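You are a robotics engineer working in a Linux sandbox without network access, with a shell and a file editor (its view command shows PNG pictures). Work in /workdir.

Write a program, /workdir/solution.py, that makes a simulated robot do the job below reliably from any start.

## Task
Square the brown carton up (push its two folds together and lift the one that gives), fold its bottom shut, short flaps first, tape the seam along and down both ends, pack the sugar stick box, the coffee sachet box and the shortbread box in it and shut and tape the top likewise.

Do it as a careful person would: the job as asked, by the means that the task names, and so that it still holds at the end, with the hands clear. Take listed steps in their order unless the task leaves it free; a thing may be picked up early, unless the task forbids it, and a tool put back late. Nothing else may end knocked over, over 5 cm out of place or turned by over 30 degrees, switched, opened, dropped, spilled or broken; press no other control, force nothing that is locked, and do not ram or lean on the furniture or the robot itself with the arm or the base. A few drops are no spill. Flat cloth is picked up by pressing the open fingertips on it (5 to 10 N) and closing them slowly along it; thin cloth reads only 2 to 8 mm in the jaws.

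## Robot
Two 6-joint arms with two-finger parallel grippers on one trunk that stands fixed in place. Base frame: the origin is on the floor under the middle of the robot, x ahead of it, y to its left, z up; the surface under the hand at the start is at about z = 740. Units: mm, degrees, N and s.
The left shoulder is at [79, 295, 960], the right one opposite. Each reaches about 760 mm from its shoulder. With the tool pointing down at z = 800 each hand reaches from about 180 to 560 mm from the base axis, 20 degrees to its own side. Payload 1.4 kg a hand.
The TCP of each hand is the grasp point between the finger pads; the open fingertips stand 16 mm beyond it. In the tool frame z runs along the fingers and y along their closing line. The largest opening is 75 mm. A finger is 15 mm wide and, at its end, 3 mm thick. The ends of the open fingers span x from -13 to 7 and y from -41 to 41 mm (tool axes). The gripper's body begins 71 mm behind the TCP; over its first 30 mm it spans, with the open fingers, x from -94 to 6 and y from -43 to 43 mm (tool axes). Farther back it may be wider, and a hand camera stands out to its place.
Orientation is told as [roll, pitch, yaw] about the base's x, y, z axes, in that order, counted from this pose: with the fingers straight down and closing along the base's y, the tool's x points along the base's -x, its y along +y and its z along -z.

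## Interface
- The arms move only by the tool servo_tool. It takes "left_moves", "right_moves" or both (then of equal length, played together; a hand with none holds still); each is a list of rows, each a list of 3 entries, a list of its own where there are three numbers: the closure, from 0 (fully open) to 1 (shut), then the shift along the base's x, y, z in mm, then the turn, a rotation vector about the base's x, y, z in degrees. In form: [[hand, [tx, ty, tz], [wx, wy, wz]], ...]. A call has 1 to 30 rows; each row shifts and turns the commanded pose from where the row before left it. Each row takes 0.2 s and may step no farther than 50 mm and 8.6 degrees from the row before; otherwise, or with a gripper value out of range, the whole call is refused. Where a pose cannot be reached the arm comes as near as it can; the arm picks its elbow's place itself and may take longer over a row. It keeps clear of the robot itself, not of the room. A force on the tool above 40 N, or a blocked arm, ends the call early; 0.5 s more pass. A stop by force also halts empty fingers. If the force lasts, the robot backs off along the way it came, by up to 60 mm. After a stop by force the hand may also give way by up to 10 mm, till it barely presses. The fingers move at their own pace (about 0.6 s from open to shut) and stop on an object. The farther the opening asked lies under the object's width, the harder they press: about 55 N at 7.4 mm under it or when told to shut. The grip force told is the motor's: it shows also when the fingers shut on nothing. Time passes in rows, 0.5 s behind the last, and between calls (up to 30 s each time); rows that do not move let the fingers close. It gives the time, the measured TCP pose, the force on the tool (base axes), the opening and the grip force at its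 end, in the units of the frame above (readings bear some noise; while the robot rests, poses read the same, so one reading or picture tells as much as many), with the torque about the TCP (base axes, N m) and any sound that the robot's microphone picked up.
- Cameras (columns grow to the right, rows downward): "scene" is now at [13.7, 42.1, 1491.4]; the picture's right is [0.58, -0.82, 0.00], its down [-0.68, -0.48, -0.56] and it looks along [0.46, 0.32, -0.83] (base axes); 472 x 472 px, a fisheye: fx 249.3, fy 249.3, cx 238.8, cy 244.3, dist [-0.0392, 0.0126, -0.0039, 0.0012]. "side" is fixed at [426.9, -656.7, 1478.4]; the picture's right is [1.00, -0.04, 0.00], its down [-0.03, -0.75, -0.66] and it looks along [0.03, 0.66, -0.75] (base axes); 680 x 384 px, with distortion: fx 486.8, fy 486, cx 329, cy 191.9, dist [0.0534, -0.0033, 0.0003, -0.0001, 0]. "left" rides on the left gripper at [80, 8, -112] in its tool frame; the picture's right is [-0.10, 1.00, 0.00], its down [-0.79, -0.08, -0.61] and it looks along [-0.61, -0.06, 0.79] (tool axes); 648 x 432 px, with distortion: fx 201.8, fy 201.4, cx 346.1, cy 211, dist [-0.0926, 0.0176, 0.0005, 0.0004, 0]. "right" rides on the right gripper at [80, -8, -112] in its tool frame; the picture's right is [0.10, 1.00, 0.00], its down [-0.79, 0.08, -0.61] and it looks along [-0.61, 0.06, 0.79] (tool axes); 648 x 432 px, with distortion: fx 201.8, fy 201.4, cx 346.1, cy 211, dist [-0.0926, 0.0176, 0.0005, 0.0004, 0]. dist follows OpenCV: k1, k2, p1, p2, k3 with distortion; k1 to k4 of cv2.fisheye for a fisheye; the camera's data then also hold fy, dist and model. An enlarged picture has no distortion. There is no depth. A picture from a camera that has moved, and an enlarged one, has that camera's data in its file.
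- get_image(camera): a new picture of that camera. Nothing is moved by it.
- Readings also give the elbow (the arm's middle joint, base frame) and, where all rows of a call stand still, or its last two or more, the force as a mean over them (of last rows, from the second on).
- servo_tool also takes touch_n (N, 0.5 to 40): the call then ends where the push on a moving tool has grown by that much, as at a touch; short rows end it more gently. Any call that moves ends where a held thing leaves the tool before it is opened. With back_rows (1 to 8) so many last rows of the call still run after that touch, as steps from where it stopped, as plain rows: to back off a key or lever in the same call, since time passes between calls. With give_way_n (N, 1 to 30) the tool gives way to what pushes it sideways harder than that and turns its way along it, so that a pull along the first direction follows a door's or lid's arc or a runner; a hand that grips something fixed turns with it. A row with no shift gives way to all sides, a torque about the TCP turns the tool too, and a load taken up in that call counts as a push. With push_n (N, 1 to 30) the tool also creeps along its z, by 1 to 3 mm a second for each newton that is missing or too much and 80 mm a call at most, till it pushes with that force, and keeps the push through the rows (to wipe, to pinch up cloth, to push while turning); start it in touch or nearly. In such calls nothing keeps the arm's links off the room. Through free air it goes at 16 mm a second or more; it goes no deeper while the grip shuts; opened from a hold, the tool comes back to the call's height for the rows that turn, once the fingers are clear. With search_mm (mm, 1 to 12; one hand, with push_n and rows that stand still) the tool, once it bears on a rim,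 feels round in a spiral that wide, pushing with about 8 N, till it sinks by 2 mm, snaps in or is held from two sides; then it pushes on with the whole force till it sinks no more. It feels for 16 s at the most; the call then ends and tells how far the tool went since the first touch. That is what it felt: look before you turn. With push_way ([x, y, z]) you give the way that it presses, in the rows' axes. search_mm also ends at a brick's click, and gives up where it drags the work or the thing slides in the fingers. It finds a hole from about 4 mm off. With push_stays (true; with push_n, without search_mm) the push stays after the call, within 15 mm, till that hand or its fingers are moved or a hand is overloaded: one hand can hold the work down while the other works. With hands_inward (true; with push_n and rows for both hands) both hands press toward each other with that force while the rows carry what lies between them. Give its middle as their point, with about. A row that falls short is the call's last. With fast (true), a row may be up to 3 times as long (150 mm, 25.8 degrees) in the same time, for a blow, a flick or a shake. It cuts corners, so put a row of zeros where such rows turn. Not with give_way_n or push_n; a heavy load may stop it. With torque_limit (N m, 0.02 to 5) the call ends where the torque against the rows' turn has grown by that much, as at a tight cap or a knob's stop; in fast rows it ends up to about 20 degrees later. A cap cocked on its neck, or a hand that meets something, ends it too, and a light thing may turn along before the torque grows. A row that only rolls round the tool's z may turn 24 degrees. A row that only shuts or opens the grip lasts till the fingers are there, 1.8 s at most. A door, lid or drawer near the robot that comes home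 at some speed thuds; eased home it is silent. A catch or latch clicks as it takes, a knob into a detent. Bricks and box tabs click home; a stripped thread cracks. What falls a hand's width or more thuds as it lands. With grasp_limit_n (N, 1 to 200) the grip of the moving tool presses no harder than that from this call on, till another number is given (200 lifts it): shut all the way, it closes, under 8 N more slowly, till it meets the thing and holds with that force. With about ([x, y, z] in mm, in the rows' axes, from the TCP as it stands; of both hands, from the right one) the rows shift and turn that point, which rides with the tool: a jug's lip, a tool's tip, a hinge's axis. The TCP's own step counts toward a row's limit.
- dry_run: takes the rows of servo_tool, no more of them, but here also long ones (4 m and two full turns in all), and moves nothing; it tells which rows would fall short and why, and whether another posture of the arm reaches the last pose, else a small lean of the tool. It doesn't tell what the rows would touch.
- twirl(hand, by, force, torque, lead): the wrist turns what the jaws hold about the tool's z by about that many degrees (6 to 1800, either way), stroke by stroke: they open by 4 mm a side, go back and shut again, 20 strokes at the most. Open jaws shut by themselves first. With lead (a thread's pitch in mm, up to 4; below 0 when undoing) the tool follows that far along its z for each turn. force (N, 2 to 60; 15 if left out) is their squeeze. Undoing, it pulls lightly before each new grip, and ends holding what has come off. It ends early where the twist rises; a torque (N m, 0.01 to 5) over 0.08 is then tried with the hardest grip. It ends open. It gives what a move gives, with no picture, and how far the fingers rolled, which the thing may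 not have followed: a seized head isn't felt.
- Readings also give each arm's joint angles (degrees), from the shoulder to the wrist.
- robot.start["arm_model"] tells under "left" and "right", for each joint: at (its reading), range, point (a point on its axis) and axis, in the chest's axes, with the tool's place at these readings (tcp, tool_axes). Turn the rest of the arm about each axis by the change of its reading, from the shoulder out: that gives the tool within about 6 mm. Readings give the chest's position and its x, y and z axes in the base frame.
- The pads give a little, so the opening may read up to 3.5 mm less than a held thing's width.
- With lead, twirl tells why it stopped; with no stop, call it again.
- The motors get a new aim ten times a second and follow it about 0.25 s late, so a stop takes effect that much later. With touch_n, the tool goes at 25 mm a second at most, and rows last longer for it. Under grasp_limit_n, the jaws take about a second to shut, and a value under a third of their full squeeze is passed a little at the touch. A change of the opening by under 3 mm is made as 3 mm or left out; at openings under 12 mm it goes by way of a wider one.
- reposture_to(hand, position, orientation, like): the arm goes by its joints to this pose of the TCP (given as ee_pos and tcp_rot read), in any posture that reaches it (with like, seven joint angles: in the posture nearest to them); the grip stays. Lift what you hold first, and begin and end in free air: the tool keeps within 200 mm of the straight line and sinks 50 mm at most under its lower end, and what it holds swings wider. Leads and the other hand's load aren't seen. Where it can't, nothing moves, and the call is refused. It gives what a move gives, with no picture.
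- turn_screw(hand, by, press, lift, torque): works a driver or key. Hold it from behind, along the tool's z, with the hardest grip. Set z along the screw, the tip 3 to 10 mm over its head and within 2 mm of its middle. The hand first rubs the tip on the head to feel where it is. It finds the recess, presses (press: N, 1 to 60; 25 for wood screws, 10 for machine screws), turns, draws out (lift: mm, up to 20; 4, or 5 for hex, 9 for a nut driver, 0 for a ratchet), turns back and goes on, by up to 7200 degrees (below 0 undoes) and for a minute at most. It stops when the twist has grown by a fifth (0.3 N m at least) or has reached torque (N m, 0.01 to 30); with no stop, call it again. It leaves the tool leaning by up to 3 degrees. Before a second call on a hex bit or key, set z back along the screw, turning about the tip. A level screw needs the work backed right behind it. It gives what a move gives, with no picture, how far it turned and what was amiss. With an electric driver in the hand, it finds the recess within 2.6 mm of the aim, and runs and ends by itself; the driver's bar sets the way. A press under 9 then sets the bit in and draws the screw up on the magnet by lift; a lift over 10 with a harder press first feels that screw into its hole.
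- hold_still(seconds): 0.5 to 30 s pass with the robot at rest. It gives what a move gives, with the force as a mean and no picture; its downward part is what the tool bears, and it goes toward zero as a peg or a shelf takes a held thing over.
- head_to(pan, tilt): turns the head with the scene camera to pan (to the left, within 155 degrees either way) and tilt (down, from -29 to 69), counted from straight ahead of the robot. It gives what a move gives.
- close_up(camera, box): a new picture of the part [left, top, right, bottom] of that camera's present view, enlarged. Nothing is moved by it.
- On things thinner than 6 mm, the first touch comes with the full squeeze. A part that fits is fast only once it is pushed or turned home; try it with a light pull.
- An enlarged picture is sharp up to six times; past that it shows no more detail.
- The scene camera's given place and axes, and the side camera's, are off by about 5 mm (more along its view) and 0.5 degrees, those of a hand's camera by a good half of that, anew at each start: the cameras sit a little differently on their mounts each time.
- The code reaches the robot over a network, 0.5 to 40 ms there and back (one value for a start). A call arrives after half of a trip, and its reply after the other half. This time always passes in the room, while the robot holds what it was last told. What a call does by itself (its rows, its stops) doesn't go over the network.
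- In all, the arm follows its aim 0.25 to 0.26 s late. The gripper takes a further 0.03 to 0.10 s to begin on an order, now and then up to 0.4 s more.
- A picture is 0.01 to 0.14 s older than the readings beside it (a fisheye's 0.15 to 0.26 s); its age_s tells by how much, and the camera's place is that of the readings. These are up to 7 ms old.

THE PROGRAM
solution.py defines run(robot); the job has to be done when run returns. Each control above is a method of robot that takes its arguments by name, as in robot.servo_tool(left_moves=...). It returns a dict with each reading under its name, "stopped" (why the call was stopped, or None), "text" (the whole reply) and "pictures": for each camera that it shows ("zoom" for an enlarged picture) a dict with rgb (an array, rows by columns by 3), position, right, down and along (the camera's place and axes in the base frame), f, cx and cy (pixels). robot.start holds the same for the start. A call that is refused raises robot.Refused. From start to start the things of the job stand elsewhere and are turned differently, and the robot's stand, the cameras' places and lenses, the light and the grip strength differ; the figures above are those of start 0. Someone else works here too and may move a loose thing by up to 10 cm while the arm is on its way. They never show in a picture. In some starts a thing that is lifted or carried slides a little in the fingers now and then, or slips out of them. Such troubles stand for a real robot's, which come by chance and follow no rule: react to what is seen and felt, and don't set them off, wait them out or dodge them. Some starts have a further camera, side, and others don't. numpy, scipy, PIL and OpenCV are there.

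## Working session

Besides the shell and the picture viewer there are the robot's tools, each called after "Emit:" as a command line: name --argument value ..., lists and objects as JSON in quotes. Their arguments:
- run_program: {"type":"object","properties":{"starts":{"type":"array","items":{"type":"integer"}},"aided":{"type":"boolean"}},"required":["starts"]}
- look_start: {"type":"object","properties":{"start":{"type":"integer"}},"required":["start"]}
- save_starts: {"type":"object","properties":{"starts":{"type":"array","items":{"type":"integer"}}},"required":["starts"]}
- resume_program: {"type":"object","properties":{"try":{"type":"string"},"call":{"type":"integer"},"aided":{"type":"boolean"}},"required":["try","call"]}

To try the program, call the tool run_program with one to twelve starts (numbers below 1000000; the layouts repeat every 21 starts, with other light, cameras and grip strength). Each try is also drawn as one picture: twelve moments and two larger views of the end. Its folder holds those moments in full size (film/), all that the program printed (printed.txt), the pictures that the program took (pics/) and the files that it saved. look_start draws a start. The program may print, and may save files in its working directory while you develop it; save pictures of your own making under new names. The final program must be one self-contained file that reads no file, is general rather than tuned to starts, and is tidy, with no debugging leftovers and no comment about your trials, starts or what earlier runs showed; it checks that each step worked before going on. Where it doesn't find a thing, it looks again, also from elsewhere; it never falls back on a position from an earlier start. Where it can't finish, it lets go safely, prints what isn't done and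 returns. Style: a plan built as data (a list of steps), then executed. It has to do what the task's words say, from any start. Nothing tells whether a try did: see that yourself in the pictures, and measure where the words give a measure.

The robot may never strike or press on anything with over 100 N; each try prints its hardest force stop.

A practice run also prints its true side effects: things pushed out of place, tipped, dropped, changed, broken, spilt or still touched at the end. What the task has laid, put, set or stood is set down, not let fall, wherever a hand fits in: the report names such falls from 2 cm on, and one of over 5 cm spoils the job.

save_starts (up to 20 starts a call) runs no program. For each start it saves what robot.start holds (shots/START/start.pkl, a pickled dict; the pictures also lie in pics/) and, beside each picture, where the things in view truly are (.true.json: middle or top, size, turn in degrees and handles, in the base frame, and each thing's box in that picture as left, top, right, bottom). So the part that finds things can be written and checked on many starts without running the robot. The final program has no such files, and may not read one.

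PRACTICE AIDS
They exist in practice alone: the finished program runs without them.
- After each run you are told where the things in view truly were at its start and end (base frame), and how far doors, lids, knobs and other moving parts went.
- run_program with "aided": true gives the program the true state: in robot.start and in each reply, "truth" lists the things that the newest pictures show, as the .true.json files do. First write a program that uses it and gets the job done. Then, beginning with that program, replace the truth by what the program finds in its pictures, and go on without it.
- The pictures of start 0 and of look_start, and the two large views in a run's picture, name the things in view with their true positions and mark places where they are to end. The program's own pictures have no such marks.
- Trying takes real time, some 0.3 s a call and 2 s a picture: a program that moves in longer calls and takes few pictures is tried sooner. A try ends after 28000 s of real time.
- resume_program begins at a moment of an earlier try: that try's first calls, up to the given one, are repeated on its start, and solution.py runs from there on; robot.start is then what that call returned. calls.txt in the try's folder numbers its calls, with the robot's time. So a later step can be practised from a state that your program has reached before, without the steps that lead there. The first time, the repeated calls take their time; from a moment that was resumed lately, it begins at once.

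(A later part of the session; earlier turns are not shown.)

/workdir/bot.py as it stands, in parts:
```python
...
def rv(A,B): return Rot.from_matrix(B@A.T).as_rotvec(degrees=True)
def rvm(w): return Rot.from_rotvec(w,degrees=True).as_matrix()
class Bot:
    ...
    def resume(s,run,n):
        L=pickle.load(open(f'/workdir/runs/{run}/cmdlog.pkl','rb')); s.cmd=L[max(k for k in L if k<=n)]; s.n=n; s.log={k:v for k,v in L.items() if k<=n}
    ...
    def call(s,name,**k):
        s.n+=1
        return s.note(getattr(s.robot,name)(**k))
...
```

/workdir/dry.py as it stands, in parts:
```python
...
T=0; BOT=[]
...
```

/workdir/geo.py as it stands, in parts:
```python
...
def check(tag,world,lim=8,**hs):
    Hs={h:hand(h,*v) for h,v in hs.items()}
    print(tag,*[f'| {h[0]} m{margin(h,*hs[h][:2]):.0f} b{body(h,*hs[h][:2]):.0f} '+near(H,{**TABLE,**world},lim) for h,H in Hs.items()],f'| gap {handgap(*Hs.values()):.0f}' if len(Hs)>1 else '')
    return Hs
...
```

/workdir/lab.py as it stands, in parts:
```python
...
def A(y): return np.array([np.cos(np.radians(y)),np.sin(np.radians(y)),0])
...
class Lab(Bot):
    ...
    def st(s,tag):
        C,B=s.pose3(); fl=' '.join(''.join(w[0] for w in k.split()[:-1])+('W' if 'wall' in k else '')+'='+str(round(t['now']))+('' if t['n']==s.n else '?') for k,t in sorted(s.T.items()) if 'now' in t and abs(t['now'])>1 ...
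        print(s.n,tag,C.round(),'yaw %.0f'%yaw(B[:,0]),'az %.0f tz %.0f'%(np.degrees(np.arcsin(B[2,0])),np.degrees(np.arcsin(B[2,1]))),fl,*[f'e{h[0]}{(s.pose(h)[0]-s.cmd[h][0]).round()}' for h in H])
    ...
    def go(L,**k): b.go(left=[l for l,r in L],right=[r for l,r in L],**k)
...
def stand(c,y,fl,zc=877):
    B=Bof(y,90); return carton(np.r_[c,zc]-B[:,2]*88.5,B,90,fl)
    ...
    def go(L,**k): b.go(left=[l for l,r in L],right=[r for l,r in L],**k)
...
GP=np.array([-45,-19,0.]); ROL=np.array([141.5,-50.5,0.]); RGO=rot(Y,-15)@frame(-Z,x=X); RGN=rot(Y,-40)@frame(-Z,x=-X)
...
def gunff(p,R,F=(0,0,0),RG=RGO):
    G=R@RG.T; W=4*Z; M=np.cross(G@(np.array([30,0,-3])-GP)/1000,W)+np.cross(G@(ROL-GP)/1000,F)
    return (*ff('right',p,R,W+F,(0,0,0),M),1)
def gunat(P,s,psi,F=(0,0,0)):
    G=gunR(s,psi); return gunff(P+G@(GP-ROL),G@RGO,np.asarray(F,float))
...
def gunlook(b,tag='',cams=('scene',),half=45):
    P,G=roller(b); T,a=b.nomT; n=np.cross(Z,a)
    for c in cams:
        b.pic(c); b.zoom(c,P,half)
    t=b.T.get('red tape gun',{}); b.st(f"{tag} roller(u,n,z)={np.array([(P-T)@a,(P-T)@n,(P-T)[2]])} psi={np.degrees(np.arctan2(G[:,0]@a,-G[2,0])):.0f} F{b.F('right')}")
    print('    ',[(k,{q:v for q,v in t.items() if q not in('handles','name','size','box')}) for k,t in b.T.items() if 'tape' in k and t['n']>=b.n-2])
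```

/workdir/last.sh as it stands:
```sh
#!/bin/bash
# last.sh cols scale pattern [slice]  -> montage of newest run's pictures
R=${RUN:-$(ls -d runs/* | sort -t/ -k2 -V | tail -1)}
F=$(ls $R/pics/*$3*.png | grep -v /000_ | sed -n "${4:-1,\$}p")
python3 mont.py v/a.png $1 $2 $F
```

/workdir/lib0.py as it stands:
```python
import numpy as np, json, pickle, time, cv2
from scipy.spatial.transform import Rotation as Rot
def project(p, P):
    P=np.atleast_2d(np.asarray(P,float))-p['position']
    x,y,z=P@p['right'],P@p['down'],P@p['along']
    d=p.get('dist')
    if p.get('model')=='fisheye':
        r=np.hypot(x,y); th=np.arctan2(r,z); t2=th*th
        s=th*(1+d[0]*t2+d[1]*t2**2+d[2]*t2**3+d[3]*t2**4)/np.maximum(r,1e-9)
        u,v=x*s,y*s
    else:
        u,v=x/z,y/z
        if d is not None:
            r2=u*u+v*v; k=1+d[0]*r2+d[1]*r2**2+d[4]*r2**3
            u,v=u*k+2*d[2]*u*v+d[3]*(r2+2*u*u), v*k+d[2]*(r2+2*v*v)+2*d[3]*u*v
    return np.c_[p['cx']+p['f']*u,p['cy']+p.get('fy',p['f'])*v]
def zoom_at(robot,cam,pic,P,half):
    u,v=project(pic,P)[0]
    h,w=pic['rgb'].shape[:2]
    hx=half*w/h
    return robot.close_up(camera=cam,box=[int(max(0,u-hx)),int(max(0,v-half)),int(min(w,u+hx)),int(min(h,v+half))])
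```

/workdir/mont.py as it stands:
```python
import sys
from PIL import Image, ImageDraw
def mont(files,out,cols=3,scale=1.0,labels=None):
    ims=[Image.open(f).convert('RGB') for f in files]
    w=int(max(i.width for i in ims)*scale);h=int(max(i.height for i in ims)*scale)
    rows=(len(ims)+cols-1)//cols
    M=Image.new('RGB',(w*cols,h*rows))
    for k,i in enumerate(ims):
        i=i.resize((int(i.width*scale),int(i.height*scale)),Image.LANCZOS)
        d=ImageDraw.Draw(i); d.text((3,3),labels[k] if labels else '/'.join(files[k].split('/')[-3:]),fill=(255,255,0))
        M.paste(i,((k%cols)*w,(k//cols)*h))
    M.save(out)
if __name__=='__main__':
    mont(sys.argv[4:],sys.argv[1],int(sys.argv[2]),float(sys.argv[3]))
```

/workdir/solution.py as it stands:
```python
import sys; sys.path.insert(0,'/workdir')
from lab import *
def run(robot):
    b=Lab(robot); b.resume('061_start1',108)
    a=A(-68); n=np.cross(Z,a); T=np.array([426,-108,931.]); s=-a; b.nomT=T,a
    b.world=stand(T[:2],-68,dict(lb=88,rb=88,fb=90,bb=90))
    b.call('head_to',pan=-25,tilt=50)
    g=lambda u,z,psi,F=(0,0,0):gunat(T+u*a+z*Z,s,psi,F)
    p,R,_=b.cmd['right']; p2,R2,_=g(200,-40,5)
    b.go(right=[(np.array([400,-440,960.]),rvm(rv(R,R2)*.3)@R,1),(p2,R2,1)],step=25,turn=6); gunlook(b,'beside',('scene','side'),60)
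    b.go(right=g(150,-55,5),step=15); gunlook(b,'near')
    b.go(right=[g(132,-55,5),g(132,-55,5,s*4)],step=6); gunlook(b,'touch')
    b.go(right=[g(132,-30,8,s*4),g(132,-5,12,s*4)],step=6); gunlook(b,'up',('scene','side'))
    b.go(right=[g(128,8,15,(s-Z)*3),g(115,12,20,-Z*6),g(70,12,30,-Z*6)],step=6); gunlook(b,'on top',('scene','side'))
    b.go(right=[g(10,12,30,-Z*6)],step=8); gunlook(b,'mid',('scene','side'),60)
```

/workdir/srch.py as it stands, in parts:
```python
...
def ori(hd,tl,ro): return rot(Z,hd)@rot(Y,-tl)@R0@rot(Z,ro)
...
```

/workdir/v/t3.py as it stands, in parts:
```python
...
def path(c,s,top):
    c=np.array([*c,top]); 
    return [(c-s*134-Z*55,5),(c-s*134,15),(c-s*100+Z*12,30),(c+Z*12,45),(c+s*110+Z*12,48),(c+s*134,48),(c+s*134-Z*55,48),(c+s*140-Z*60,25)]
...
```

```bash
cd /workdir && ls runs | tail -5; cat runs/061_start1/solution.py; tail -60 runs/061_start1/calls.txt | cut -c1-160; cat runs/061_start1/printed.txt | cut -c1-220; cat bot.py
```

```text
058_start1
059_start1
060_start1
061_start1
062_start1
import sys; sys.path.insert(0,'/workdir')
from lab import *
def run(robot):
    b=Lab(robot); b.resume('060_start1',78)
    C=np.array([380,-40,877.]); a=A(-88); n=np.cross(Z,a); b.world=stand(C[:2],-88,dict(lb=88,rb=88,bb=-4))
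    G=lambda f:lgrip(C,a,-1,-88,68,f)
    p,R=rbase(C,a,70,55,-8); p2,R2=rbase(C,a,70,65,0); b.go(right=[(p,R,.5),(p,R,.5),(p2+a*80-Z*10,R2,.5),(p2+a*100-n*90-Z*10,ori(70,60,0),.5),(np.array([330,-300,1010.]),ori(45,42,0),1)],turn=8); b.st('right off')
    C=np.array([420,-110,877.]); a=A(-70); n=np.cross(Z,a); b.world=None
    b.go(left=(*G(0),1),step=10,turn=3); b.st('placed')
    b.go(left=[(*G(f),1) for f in np.linspace(0,58,7)],turn=4); b.st('bent')
    Q=lambda *k:frontR(C,a,*k); b.world=stand(C[:2],-70,dict(lb=88,rb=88,fb=58))
    b.go(right=[Q(50,0,40),Q(58,0,6),Q(60,2)],step=15,turn=8); b.st('on it')
    p,R=G(58); b.go(left=[(p,R,.6),(p,R,.6),(p-R[:,2]*90,R,.6)]); b.st('let go')
    b.go(right=[Q(65,5),Q(75,6),Q(90,6),Q(90,12)],step=8); b.st('pinned')
    G=lambda f:lgrip(C,a,1,-85,60,f); b.world=stand(C[:2],-70,dict(lb=88,rb=88,fb=90))
    p,R=G(0); b.go(left=[(p-R[:,2]*110,R,0),(p,R,0)],step=25,turn=8); b.go(left=[(p,R,.5),(p,R,1)]); b.st('gripped'); b.world=None
    b.go(left=[(*G(f),1) for f in np.linspace(0,62,7)],turn=4); b.call('hold_still',seconds=4); b.st('bent')
    p,R=G(35); b.go(left=[(p,R,1),(p,R,.6),(p,R,.6),(p-R[:,2]*90,R,.6)],turn=8); b.st('let go')
    P=lambda *k:backL(C,a,*k); b.world=stand(C[:2],-70,dict(lb=88,rb=88,fb=90,bb=33))
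    p,R,_=P(32,0,20); b.go(left=[(p-a*70+Z*20,R,0),(p,R,0)],step=25,turn=8); b.st('behind'); b.world=None
    for f0 in (50,70,90): b.go(left=[P(f0-15,4),P(f0,6)],step=8); b.st(f0)
    T=C+Z*54.5; b.go(left=holdL(T,a,-75,14,0,52)); b.st('hold'); b.world=stand(C[:2],-70,dict(lb=88,rb=88,fb=90,bb=90))
    b.go(right=[Q(80,0,20),Q(60,0,40),(np.array([380,-400,980.]),ori(18,40,0),0)],step=30,turn=8); b.st('flat')
    b.call('head_to',pan=-25,tilt=55); b.pic('scene'); b.pic('right'); print([t for k,t in b.T.items() if 'tape' in k])
    c=np.array([602,-469,768.]); B=rot(Z,18); G=c+B@GP; R=B@RGN
    b.go(right=[(G-R[:,2]*80,R,.2),(G,R,.2)],step=25); b.go(right=[(None,None,.6),(None,None,1)]); print(b.r['right_grip_width'])
    G2=np.array([450,-470,768.]); B2=rot(Z,55)
    b.go(right=[gunff(G+Z*15,R,RG=RGN),gunff(G2+Z*15,B2@RGN,RG=RGN),(G2,B2@RGN,1)],step=20,turn=5)
    R=B2@RGN; R2=B2@RGO; b.go(right=[(G2,R,.3),(G2,R,.3),(G2+Z*90,R,.3)]); b.pic('right'); print([t for k,t in b.T.items() if 'tape' in k])
    b.go(right=[(G2+Z*100,ori(20,25,0),.3),(G2+Z*100,ori(-35,20,0),.3),(G2+Z*100,rot(Z,-80)@R0,.3),(G2+Z*90,R2,.3),(G2,R2,.3)],turn=8.5)
    b.go(right=[(None,None,.6),(None,None,1)]); print(b.r['right_grip_width'])
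    b.go(right=[gunff(G2+Z*40,R2),gunff(G2+Z*100,R2)],step=20); b.pic('scene'); b.pic('right'); print([t for k,t in b.T.items() if 'tape' in k]); b.st('gun up')
49 185.1 s servo_tool
50 186.9 s servo_tool
51 190.6 s servo_tool
52 195.1 s hold_still
53 197.7 s servo_tool
54 200.4 s servo_tool
55 203.2 s servo_tool
56 204.3 s servo_tool
57 205.4 s servo_tool
58 206.8 s servo_tool
59 208.3 s servo_tool
60 223.8 s hold_still
61 227.2 s servo_tool
62 229.5 s servo_tool
63 231.3 s servo_tool
64 233.6 s servo_tool
65 234.9 s servo_tool
66 236.9 s servo_tool
67 238.2 s servo_tool
68 239.2 s servo_tool
69 242.3 s servo_tool
70 244.1 s servo_tool
71 245.8 s servo_tool
72 247.6 s servo_tool
73 263.1 s hold_still
74 264.4 s servo_tool
75 279.9 s hold_still
76 284.5 s servo_tool
77 287.0 s servo_tool
78 288.5 s servo_tool
79 292.4 s servo_tool
80 295.2 s servo_tool
81 299.5 s servo_tool
82 302.4 s servo_tool
83 304.4 s servo_tool
84 307.5 s servo_tool
85 310.7 s servo_tool
86 312.0 s servo_tool
87 316.4 s servo_tool
88 320.9 s hold_still
89 323.6 s servo_tool
90 325.8 s servo_tool
91 328.9 s servo_tool
92 330.9 s servo_tool
93 333.0 s servo_tool
94 333.9 s servo_tool
95 337.1 s servo_tool
96 338.3 s head_to
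97 338.3 s get_image
98 338.3 s get_image
99 341.7 s servo_tool
100 343.0 s servo_tool
101 346.2 s servo_tool
102 348.1 s servo_tool
103 348.1 s get_image
104 354.3 s servo_tool
105 355.6 s servo_tool
106 357.6 s servo_tool
107 357.6 s get_image
108 357.6 s get_image
79 right off [384. -46. 877.] yaw -88 az 0 tz -90 fb=-2 lb=93 lW=88 rb=87 el[ 0. -2.  2.] er[-0. -2. -4.]
80 placed [ 425. -108.  877.] yaw -70 az 0 tz -90 fb=-2 lb=93 lW=88 rb=87 el[1. 4. 2.] er[-0. -3. -3.]
81 bent [ 424. -113.  880.] yaw -70 az 2 tz -88 fb=53 lb=93 lW=91 rb=88 el[ 5. -0.  7.] er[-0. -3. -3.]
82 on it [ 426. -113.  878.] yaw -69 az 1 tz -89 fb=53 lb=93 lW=90 rb=87 el[ 6. -0.  7.] er[-1. -0.  6.]
83 let go [ 433. -106.  876.] yaw -69 az 0 tz -90 bt=2 fb=44 lb=93 lW=88 rb=87 el[ 1. -2. -1.] er[0. 0. 7.]
84 pinned [ 430. -108.  876.] yaw -68 az 0 tz -90 fb=90 ft=4 lb=93 lW=88 rb=90 el[ 1. -1. -1.] er[49. 16. 49.]
86 gripped [ 428. -108.  876.] yaw -68 az 0 tz -90 bb=2 fb=90 ft=4 lb=93 lW=88 rb=91 el[3. 4. 0.] er[49. 16. 49.]
88 bent [ 428. -106.  876.] yaw -68 az 0 tz -90 bb=62 fb=90 ft=4 lb=93 lW=89 rb=91 el[ 4.  6. -2.] er[49. 16. 49.]
89 let go [ 428. -107.  876.] yaw -68 az 0 tz -90 bb=34 fb=90 ft=4 lb=93 lW=89 rb=91 el[ 3. -4.  2.] er[49. 16. 49.]
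90 behind [ 428. -107.  876.] yaw -68 az 0 tz -90 bb=34 fb=90 ft=4 lb=93 lW=89 rb=91 el[0. 2. 0.] er[49. 16. 49.]
91 50 [ 427. -107.  876.] yaw -68 az 0 tz -90 bb=62 fb=90 ft=4 lb=93 lW=89 rb=91 el[35. -4. 29.] er[49. 16. 49.]
92 70 [ 427. -107.  876.] yaw -68 az 0 tz -90 bb=79 fb=90 ft=4 lb=93 lW=89 rb=91 el[ 32. -14.  40.] er[49. 16. 49.]
93 90 [ 427. -107.  876.] yaw -68 az 0 tz -90 bb=85 fb=90 ft=4 lb=93 lW=89 rb=91 el[ 30. -25.  54.] er[49. 16. 49.]
94 hold [ 427. -107.  876.] yaw -68 az 0 tz -90 bb=85 fb=90 ft=4 lb=93 lW=89 rb=91 el[ 42. -39.  68.] er[49. 16. 49.]
95 flat [ 426. -108.  876.] yaw -68 az 0 tz -90 bb=85 fb=90 ft=6 lb=93 lW=89 rb=91 el[ 42. -39.  68.] er[-2.  0. -4.]
[]
21.8
[{'name': 'red tape gun', 'centre': [464.0, -424.0, 769.0], 'size': [307.0, 125.0, 58.0], 'yaw': 57.0, 'tilt': 0, 'foot_top_z': [740.0, 798.0], 'handles': [[427.0, -512.0, 769.0]], 'n': 103}]
21.8
[{'name': 'red tape gun', 'centre': [460.0, -423.0, 863.0], 'size': [307.0, 125.0, 58.0], 'yaw': 58.0, 'tilt': 1, 'foot_top_z': [831.0, 895.0], 'handles': [[425.0, -512.0, 864.0]], 'n': 108}]
108 gun up [ 426. -108.  876.] yaw -68 az 0 tz -90 bb=85 fb=90 ft=5 lb=93 lW=89 rb=91 el[ 42. -39.  68.] er[ -7.  -6. -20.]
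from kin import *
from lib0 import project
import json, pickle
np.set_printoptions(precision=1,suppress=True,linewidth=200)
H=('left','right')
def rv(A,B): return Rot.from_matrix(B@A.T).as_rotvec(degrees=True)
def rvm(w): return Rot.from_rotvec(w,degrees=True).as_matrix()
class Bot:
    def __init__(s,robot):
        s.robot=robot; s.r=robot.start; s.T={}; s.n=0; s.pics=dict(robot.start.get('pictures',{})); s.note(s.r)
        s.cmd={}; s.log={}; s.raw=[]
        for h in H: s.sync(h); s.cmd[h][2]=0. if s.r[h+'_grip_width']>70 else 1.
    def resume(s,run,n):
        L=pickle.load(open(f'/workdir/runs/{run}/cmdlog.pkl','rb')); s.cmd=L[max(k for k in L if k<=n)]; s.n=n; s.log={k:v for k,v in L.items() if k<=n}
    def keep(s):
        s.log[s.n]={h:list(c) for h,c in s.cmd.items()}; pickle.dump(s.log,open('cmdlog.pkl','wb'))
    def sync(s,h):
        g=s.cmd[h][2] if h in s.cmd else 0.
        s.cmd[h]=[*s.pose(h),g]
    def pose(s,h): return np.array(s.r[h+'_ee_pos']),rpy2R(s.r[h+'_tcp_rot'])
    def F(s,h): return np.array(s.r[h+'_wrist_force'])
    def note(s,r):
        if 'left_ee_pos' in r: s.r=r
        for t in r.get('truth',[]): s.T[t['name'].replace('brown carton ','')]=dict(t,n=s.n)
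        s.pics.update(r.get('pictures',{}))
        return r
    def call(s,name,**k):
        s.n+=1
        return s.note(getattr(s.robot,name)(**k))
    def jump(s,h,p,R,like=None):
        k={} if like is None else {'like':like}
        r=s.call('reposture_to',hand=h,position=[float(x) for x in p],orientation=[float(x) for x in R2rpy(R)],**k)
        s.cmd[h][:2]=np.array(p,float),R; s.keep()
        return r
    def go(s,left=None,right=None,step=25,turn=6,tag='',**k):
        """left/right: list of waypoints (p,R,g); None entries keep the former value"""
        W={h:w for h,w in zip(H,(left,right)) if w is not None}
        W={h:([w] if isinstance(w,tuple) else w) for h,w in W.items()}
        n=max(len(w) for w in W.values()); rows={h:[] for h in W}; track={h:[] for h in W}
        cur={h:list(s.cmd[h]) for h in W}
        for i in range(n):
            nxt={}
            for h in W:
                w=tuple(W[h][min(i,len(W[h])-1)])+(None,None)
                nxt[h]=[cur[h][j] if w[j] is None else w[j] for j in range(3)]; nxt[h][0]=np.asarray(nxt[h][0],float)
            m=int(max(1,max(np.ceil(max(np.linalg.norm(nxt[h][0]-cur[h][0])/step,np.linalg.norm(rv(cur[h][1],nxt[h][1]))/turn)-1e-6) for h in W)))
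            for h in W:
                d=(nxt[h][0]-cur[h][0])/m; w=rv(cur[h][1],nxt[h][1])/m
                for j in range(1,m+1):
                    rows[h].append([float(nxt[h][2]),d.tolist(),w.tolist()]); track[h].append([cur[h][0]+d*j,rvm(w*j)@cur[h][1],nxt[h][2]])
                cur[h]=nxt[h]
        N=len(next(iter(rows.values())))
        for h in W:
            mg=[margin(h,t[0],t[1]) for t in track[h]]
            bd=min(body(h,t[0],t[1]) for t in track[h])
            if bd<3: print('!! body',tag,h,round(bd))
            if min(mg)<1: print('!! margin',tag,h,round(min(mg),1),int(np.argmin(mg)),N,ik(h,*track[h][int(np.argmin(mg))][:2]))
        for a in range(0,N,30):
            r=s.call('servo_tool',**{h+'_moves':rows[h][a:a+30] for h in W},**k)
            for h in W: s.cmd[h]=list(track[h][min(a+30,N)-1])
            if r['stopped'] or 'out of reach' in r['text']:
                print('!!',tag,r['stopped'],[l[:200] for l in r['text'].split('\n') if 'out of reach' in l])
                for h in (H if r['stopped'] else W): s.sync(h)
                break
        if not r['stopped'] and 'out of reach' not in r['text']:
            for h in W: s.raw.append((h,s.cmd[h][0],s.cmd[h][1],q6(r,h),s.F(h),np.array(r[h+'_moment'])))
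            pickle.dump(s.raw,open('raw.pkl','wb'))
        s.keep(); s.show(tag,list(W))
        return r
    def show(s,tag,hands=H):
        r=s.r
        ex=[l for l in r['text'].split('\n') if l.split(':')[0] not in ('time_s','chest position','chest axes','head pan, tilt') and not l.startswith(('left_','right_')) and 'allow a turn' not in l]
        print(f'#{s.n} t={r["time_s"]}',tag,' | '.join(f'{h[0]} p{s.pose(h)[0]} e{s.pose(h)[0]-s.cmd[h][0]} er{rv(s.cmd[h][1],s.pose(h)[1])} F{s.F(h)} w{r[h+"_grip_width"]}' for h in hands),(r['stopped'] or '')[:90],*[e for e in ex if e!=r['stopped']])
    def pic(s,cam): return s.call('get_image',camera=cam)['pictures'][cam]
    def zoom(s,cam,P,half):
        pic=s.pics[cam]
        u,v=project(pic,P)[0]; h,w=pic['rgb'].shape[:2]; hx=half*w/h
        u=np.clip(u,hx,w-hx); v=np.clip(v,half,h-half)
        return s.call('close_up',camera=cam,box=[int(u-hx),int(v-half),int(u+hx),int(v+half)])['pictures']['zoom']
    def angles(s):
        c=s.T.get('brown carton',{})
        print('   truth',c.get('centre'),c.get('yaw'),c.get('tilt'),'' if c.get('n')==s.n else 'OLD',' '.join(''.join(w[0] for w in k.split()[:-1])+('W' if 'wall' in k else '')+'='+str(t['now']) for k,t in sorted(s.T.items()) if 'now' in t and t['n']==s.n and abs(t['now'])>.5))

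def at(P,R,o=(0,0,16)): return np.asarray(P,float)-R@np.array(o,float)
CAMP={'left':np.array([80,8,-112.]),'right':np.array([80,-8,-112.])}
CAMR={'left':np.c_[[-.10,1,0],[-.79,-.08,-.61],[-.61,-.06,.79]],'right':np.c_[[.10,1,0],[-.79,.08,-.61],[-.61,.06,.79]]}
```

View /workdir/runs/062_start1/film.png

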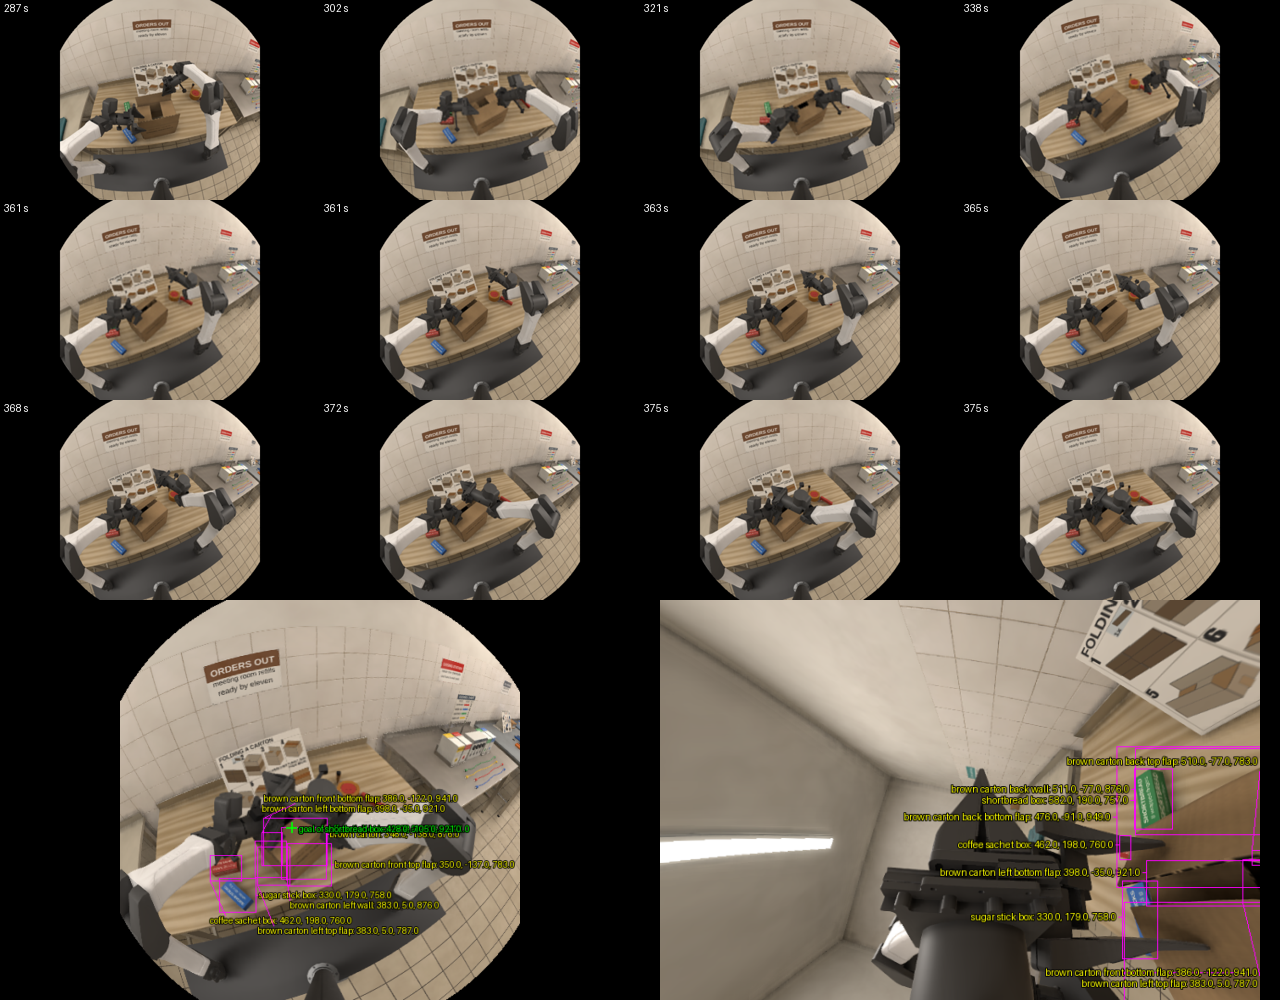

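```bash
cd /workdir && ls runs/062_start1; head -12 runs/062_start1/calls.txt; sed -n 92,115p runs/062_start1/calls.txt; ls runs/062_start1/film runs/062_start1/pics
```

```text
calls.txt
cmdlog.pkl
film
film.png
pics
printed.txt
raw.pkl
solution.py
1 1.2 s head_to
2 1.3 s get_image
3 4.4 s servo_tool
4 5.8 s servo_tool
5 7.1 s servo_tool
6 9.1 s servo_tool
7 10.8 s servo_tool
8 12.5 s servo_tool
9 13.9 s servo_tool
10 15.2 s servo_tool
11 16.6 s servo_tool
12 17.9 s servo_tool
92 330.9 s servo_tool
93 333.0 s servo_tool
94 333.9 s servo_tool
95 337.1 s servo_tool
96 338.3 s head_to
97 338.3 s get_image
98 338.3 s get_image
99 341.7 s servo_tool
100 343.0 s servo_tool
101 345.4 s servo_tool
102 347.6 s servo_tool
103 347.6 s get_image
104 351.5 s servo_tool
105 352.8 s servo_tool
106 353.6 s servo_tool
107 353.6 s get_image
108 353.6 s get_image
109 354.7 s head_to
110 361.1 s servo_tool
111 361.1 s get_image
112 361.1 s close_up
113 361.2 s get_image
114 361.2 s close_up
115 362.6 s servo_tool
runs/062_start1/film:
00_287s.png
01_302s.png
02_321s.png
03_338s.png
04_361s.png
05_361s.png
06_363s.png
07_365s.png
08_368s.png
09_372s.png
10_375s.png
11_375s.png

runs/062_start1/pics:
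150_right.json
150_right.png
154_scene.json
154_scene.png
155_zoom.json
155_zoom.png
156_side.json
156_side.png
157_zoom.json
157_zoom.png
159_scene.json
159_scene.png
160_zoom.json
160_zoom.png
162_scene.json
162_scene.png
163_zoom.json
163_zoom.png
165_scene.json
165_scene.png
166_zoom.json
166_zoom.png
167_side.json
167_side.png
168_zoom.json
168_zoom.png
170_scene.json
170_scene.png
171_zoom.json
171_zoom.png
172_side.json
172_side.png
173_zoom.json
173_zoom.png
175_scene.json
175_scene.png
176_zoom.json
176_zoom.png
177_side.json
177_side.png
178_zoom.json
178_zoom.png
```

```bash
cd /workdir
cat > solution.py <<'E'
import sys; sys.path.insert(0,'/workdir')
from lab import *
def run(robot):
    b=Lab(robot); b.resume('061_start1',98)
    a=A(-68); n=np.cross(Z,a); T=np.array([426,-108,931.]); s=-a; b.nomT=T,a
    b.world=stand(T[:2],-68,dict(lb=88,rb=88,fb=90,bb=90))
    c=np.array([602,-469,768.]); B=rot(Z,18); G=c+B@GP; R=B@RGN
    b.go(right=[(G-R[:,2]*80,R,.2),(G,R,.2)],step=25); b.go(right=[(None,None,.6),(None,None,1)]); print(b.r['right_grip_width'])
    G2=np.array([450,-470,768.]); B2=rot(Z,55)
    r=b.go(right=[gunff(G+Z*15,R,RG=RGN),gunff(G2+Z*15,B2@RGN,RG=RGN),(G2,B2@RGN,1)],step=20,turn=5)
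    if r['stopped']: print(r['text']); return
    R=B2@RGN; R2=B2@RGO; b.go(right=[(G2,R,.3),(G2,R,.3),(G2+Z*90,R,.3)])
    b.go(right=[(G2+Z*100,ori(20,25,0),.3),(G2+Z*100,ori(-35,20,0),.3),(G2+Z*100,rot(Z,-80)@R0,.3),(G2+Z*90,R2,.3),(G2,R2,.3)],turn=8.5)
    b.go(right=[(None,None,.6),(None,None,1)]); print(b.r['right_grip_width'])
    r=b.go(right=[gunff(G2+Z*40,R2),gunff(G2+Z*100,R2)],step=20); b.st('gun up')
    if r['stopped']: print(r['text']); return
    b.call('head_to',pan=-25,tilt=50)
    g=lambda u,z,psi,F=(0,0,0):gunat(T+u*a+z*Z,s,psi,F)
    p,R,_=b.cmd['right']; p2,R2,_=g(200,-40,5)
    r=b.go(right=[(np.array([400,-440,960.]),rvm(rv(R,R2)*.3)@R,1),(p2,R2,1)],step=25,turn=6); gunlook(b,'beside',('scene','side'),60)
    if r['stopped']: print(r['text']); return
    b.go(right=g(150,-55,5),step=15); gunlook(b,'near')
    b.go(right=[g(132,-55,5),g(132,-55,5,s*4)],step=6); gunlook(b,'touch')
    b.go(right=[g(132,-30,8,s*4),g(132,-5,12,s*4)],step=6); gunlook(b,'up',('scene','side'))
    b.go(right=[g(128,8,15,(s-Z)*3),g(115,12,20,-Z*6),g(70,12,30,-Z*6)],step=6); gunlook(b,'on top',('scene','side'))
    b.go(right=[g(10,12,30,-Z*6)],step=8); gunlook(b,'mid',('scene','side'),60)
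E
python3 dry.py | cut -c1-200 | tail -20
```

```text
0
0
105 gun up t=18
109 beside roller(u,n,z)=[-356.4 -509.8 -979.3] psi=-54 F[0 0 0] t=24
     []
111 near roller(u,n,z)=[-356.4 -509.8 -979.3] psi=-54 F[0 0 0] t=26
     []
113 touch roller(u,n,z)=[-356.4 -509.8 -979.3] psi=-54 F[0 0 0] t=28
     []
116 up roller(u,n,z)=[-356.4 -509.8 -979.3] psi=-54 F[0 0 0] t=30
     []
119 on top roller(u,n,z)=[-356.4 -509.8 -979.3] psi=-54 F[0 0 0] t=35
     []
122 mid roller(u,n,z)=[-356.4 -509.8 -979.3] psi=-54 F[0 0 0] t=37
     []
```

Emit:
resume_program --try "061_start1" --call 98 --aided true

```text
start 1: the program ran to its end; ended at 378 s after 34 calls; force stops 0; side effects: order carton back bottom is still touched; order carton front bottom is still touched; order gun is still touched; picture: runs/063_start1/film.png
truly, at the start (base frame, mm): brown carton middle [471.0, -60.0, 742.0], turned -88.0 degrees; sugar stick box middle [330.0, 179.0, 758.0], turned 31.0 degrees; brown carton inside top [427.0, -62.0, 828.0], turned -88.0 degrees; coffee sachet box middle [462.0, 197.0, 760.0], turned -97.0 degrees; shortbread box middle [582.0, 190.0, 757.0], turned 12.0 degrees; brown carton left bottom flap middle [380.0, -29.0, 749.0], turned to 0.0 degrees (shut 90.0, open 0.0); brown carton front bottom flap middle [377.0, -64.0, 742.0], turned to 0.0 degrees (shut 90.0, open 0.0); brown carton back bottom flap middle [384.0, -234.0, 752.0], turned to 0.0 degrees (shut 90.0, open 0.0); brown carton left wall middle [470.0, -25.0, 749.0], turned to 2.0 degrees (shut 90.0, open 0.0); brown carton right bottom flap middle [390.0, -269.0, 745.0], turned to -0.0 degrees (shut 90.0, open 0.0); brown carton back wall middle [478.0, -230.0, 752.0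], turned to 178.0 degrees (shut 90.0, open 0.0); brown carton left top flap middle [559.0, -21.0, 749.0], turned to 0.0 degrees (shut 90.0, open 0.0); brown carton right wall middle [480.0, -265.0, 745.0], turned to 2.0 degrees (shut 90.0, open 0.0); brown carton front top flap middle [565.0, -56.0, 742.0], turned to 0.0 degrees (shut 90.0, open 0.0); brown carton back top flap middle [572.0, -226.0, 752.0], turned to 0.0 degrees (shut 90.0, open 0.0); brown carton right top flap middle [570.0, -261.0, 745.0], turned to -0.0 degrees (shut 90.0, open 0.0)
truly, at the end (base frame, mm): brown carton middle [318.0, -79.0, 876.0], turned -69.0 degrees; sugar stick box middle [330.0, 179.0, 758.0], turned 31.0 degrees; brown carton inside top [398.0, -47.0, 921.0], turned -69.0 degrees; coffee sachet box middle [462.0, 198.0, 760.0], turned -96.0 degrees; shortbread box middle [582.0, 190.0, 757.0], turned 12.0 degrees; brown carton back bottom flap middle [438.0, -28.0, 931.0], turned to 85.2 degrees (shut 90.0, open 0.0); brown carton front bottom flap middle [358.0, -63.0, 927.0], turned to 90.3 degrees (shut 90.0, open 0.0); brown carton left bottom flap middle [370.0, 28.0, 921.0], turned to 92.7 degrees (shut 90.0, open 0.0); red tape gun middle [418.0, -126.0, 1058.0], turned -76.0 degrees; brown carton right bottom flap middle [426.0, -119.0, 923.0], turned to 90.0 degrees (shut 90.0, open 0.0); brown carton back wall middle [478.0, -12.0, 876.0], turned to 89.0 degrees (shut 90.0, open 0.0); brown carton left wall middle [353.0, 68.0, 876.0], turned to 91.0 degrees (shut 90.0, open 0.0); brown carton right wall middle [442.0, -159.0, 876.0], turned to 91.0 degrees (shut 90.0, open 0.0); brown carton back top flap middle [478.0, -12.0, 783.0], turned to 0.0 degrees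 (shut 90.0, open 0.0); brown carton front top flap middle [319.0, -78.0, 783.0], turned to 2.0 degrees (shut 90.0, open 0.0); brown carton left top flap middle [353.0, 68.0, 786.0], turned to -0.0 degrees (shut 90.0, open 0.0)
truly, parts that move: brown carton left bottom flap turns from 90 (shut) to 0 (open) degrees: 0 at the start, 0 to 92.9 on the way, 92.7 at the end; brown carton front bottom flap turns from 90 (shut) to 0 (open) degrees: 0 at the start, -2.4 to 90.4 on the way, 90.3 at the end; brown carton back bottom flap turns from 90 (shut) to 0 (open) degrees: 0 at the start, -3.3 to 85.2 on the way, 85.2 at the end; brown carton left wall turns from 90 (shut) to 0 (open) degrees: 2 at the start, 2 to 91.2 on the way, 91 at the end; brown carton right bottom flap turns from 90 (shut) to 0 (open) degrees: -0 at the start, -0 to 91 on the way, 90 at the end; brown carton back wall turns from 90 (shut) to 0 (open) degrees: 178 at the start, 88.8 to 178 on the way, 89 at the end; brown carton left top flap turns from 90 (shut) to 0 (open) degrees: 0 at the start, 0 to 0 on the way, -0 at the end; brown carton right wall turns from 90 (shut) to 0 (open) degrees: 2 at the start, 2 to 91.2 on the way, 91 at the end
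21.8
21.8
105 gun up [ 426. -108.  876.] yaw -68 az 0 tz -90 bb=85 fb=90 ft=5 lb=93 lW=89 rb=91 el[ 42. -39.  68.] er[ -7.  -6. -21.]
111 beside roller(u,n,z)=[193.2  -9.8 -47.8] psi=3 F[-5.8  1.2 -4.7] [ 426. -108.  876.] yaw -68 az 0 tz -90 bb=85 fb=90 ft=5 lb=93 lW=89 rb=91 el[ 43. -39.  68.] er[-11.  -0. -40.]
     [('red tape gun', {'centre': [510.0, -330.0, 1029.0], 'yaw': -50.0, 'tilt': 92, 'foot_top_z': [869.0, 1189.0], 'n': 111})]
114 near roller(u,n,z)=[145.2  -8.7 -62.2] psi=4 F[ 4.3 -1.1 -2.3] [ 426. -108.  876.] yaw -68 az 0 tz -90 bb=85 fb=90 ft=5 lb=93 lW=89 rb=91 el[ 42. -39.  68.] er[-10.  -1. -40.]
     [('red tape gun', {'centre': [494.0, -283.0, 1014.0], 'yaw': -55.0, 'tilt': 91, 'foot_top_z': [854.0, 1174.0], 'n': 114})]
117 touch roller(u,n,z)=[123.2  -8.9 -62.5] psi=3 F[ 0.1 -3.8 -2.4] [ 426. -108.  876.] yaw -68 az 0 tz -90 bb=85 fb=90 ft=5 lb=93 lW=89 rb=91 el[ 43. -39.  68.] er[ -1. -23. -32.]
     [('red tape gun', {'centre': [487.0, -267.0, 1014.0], 'yaw': -55.0, 'tilt': 91, 'foot_top_z': [854.0, 1174.0], 'n': 117})]
122 up roller(u,n,z)=[123.5 -10.  -18.9] psi=10 F[ -2.7  -3.6 -10.3] [ 426. -107.  876.] yaw -68 az 0 tz -90 bb=85 fb=90 ft=5 lb=93 lW=89 rb=91 el[ 43. -39.  68.] er[  0. -23. -41.]
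     [('red tape gun', {'centre': [481.0, -250.0, 1061.0], 'yaw': -63.0, 'tilt': 91, 'foot_top_z': [897.0, 1225.0], 'n': 122})]
127 on top roller(u,n,z)=[108.4 -44.4 -16.3] psi=35 F[ 4.1 -0.9  2.7] [418. -96. 876.] yaw -69 az 0 tz -90 bb=85 fb=90 ft=4 lb=93 lW=91 rb=90 el[ 42. -39.  68.] er[ -2. -30. -23.]
     [('red tape gun', {'centre': [438.0, -181.0, 1059.0], 'yaw': -77.0, 'tilt': 84, 'foot_top_z': [898.0, 1220.0], 'n': 127})]
132 mid roller(u,n,z)=[ 54.8 -43.  -15.2] psi=37 F[-0.7 -6.5 -3.5] [398. -46. 876.] yaw -69 az 0 tz -90 bb=85 fb=90 ft=2 lb=93 lW=91 rb=90 el[ 42. -39.  68.] er[ -2. -30. -27.]
     [('red tape gun', {'centre': [418.0, -126.0, 1058.0], 'yaw': -76.0, 'tilt': 83, 'foot_top_z': [898.0, 1217.0], 'n': 132})]
```

```bash
cd /workdir && ./last.sh 3 0.7 zoom
```

```text
(no output)
```

View /workdir/v/a.png

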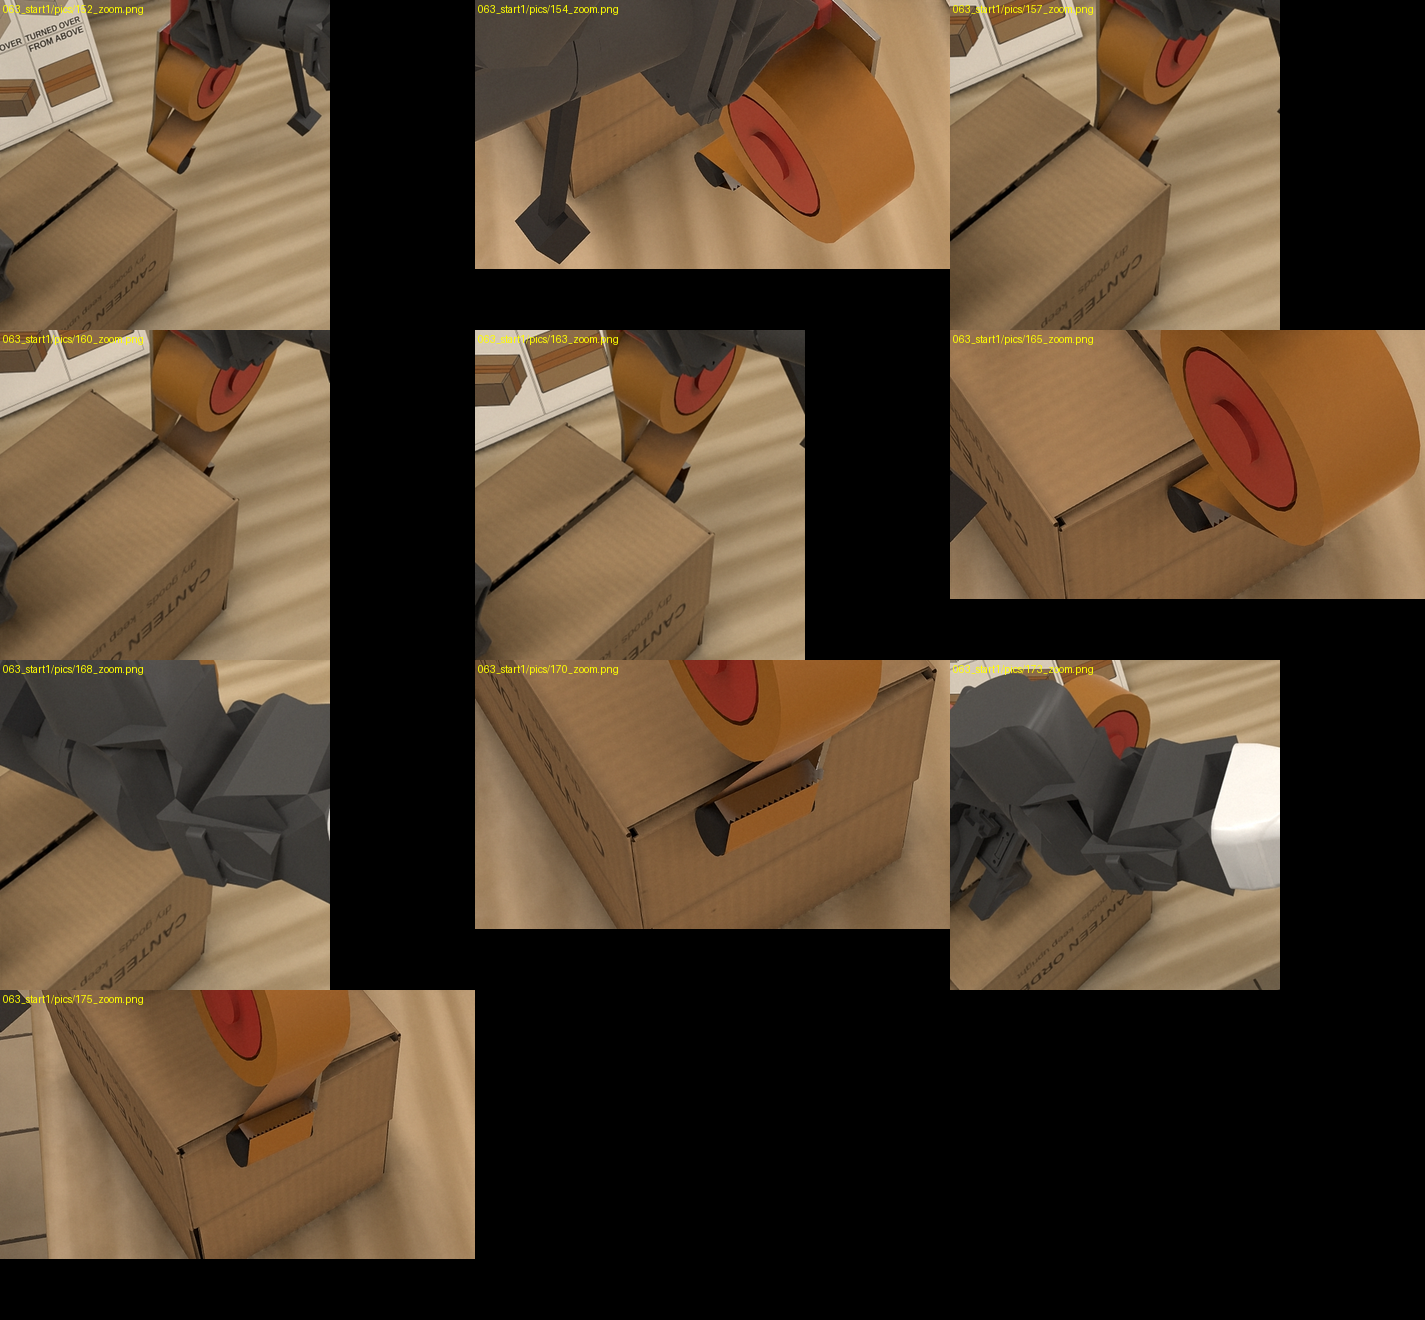

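```bash
cd /workdir && ls v | head -80; ls runs/00[1-4]*/pics | head -60
```

```text
a.png
b.png
erect025.py
fitbody.py
lay.pkl
rows.pkl
t1.py
t10.py
t11.py
t12.py
t13.py
t14.py
t15.py
t16.py
t17.py
t18.py
t19.py
t2.py
t3.py
t4.py
t5.py
t6.py
t7.py
t8.py
t9.py
runs/003_start0/pics:
000_left.json
000_left.png
000_right.json
000_right.png
000_scene.json
000_scene.png
000_side.json
000_side.png
005_scene.json
005_scene.png
006_zoom.json
006_zoom.png
007_zoom.json
007_zoom.png
008_zoom.json
008_zoom.png
009_zoom.json
009_zoom.png
010_right.json
010_right.png
013_right.json
013_right.png

runs/004_start2/pics:
000_left.json
000_left.png
000_right.json
000_right.png
000_scene.json
000_scene.png
000_side.json
000_side.png
005_scene.json
005_scene.png
006_zoom.json
006_zoom.png
007_zoom.json
007_zoom.png
008_side.json
008_side.png
009_zoom.json
009_zoom.png
010_zoom.json
010_zoom.png
012_right.json
012_right.png
013_zoom.json
013_zoom.png
015_right.json
015_right.png
016_zoom.json
016_zoom.png
018_right.json
018_right.png
019_zoom.json
019_zoom.png

runs/004_start5/pics:
000_left.json
```

```bash
cd /workdir && python3 mont.py v/a.png 3 0.7 runs/003_start0/pics/*zoom.png runs/004_start2/pics/*zoom.png
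```

```text
(no output)
```

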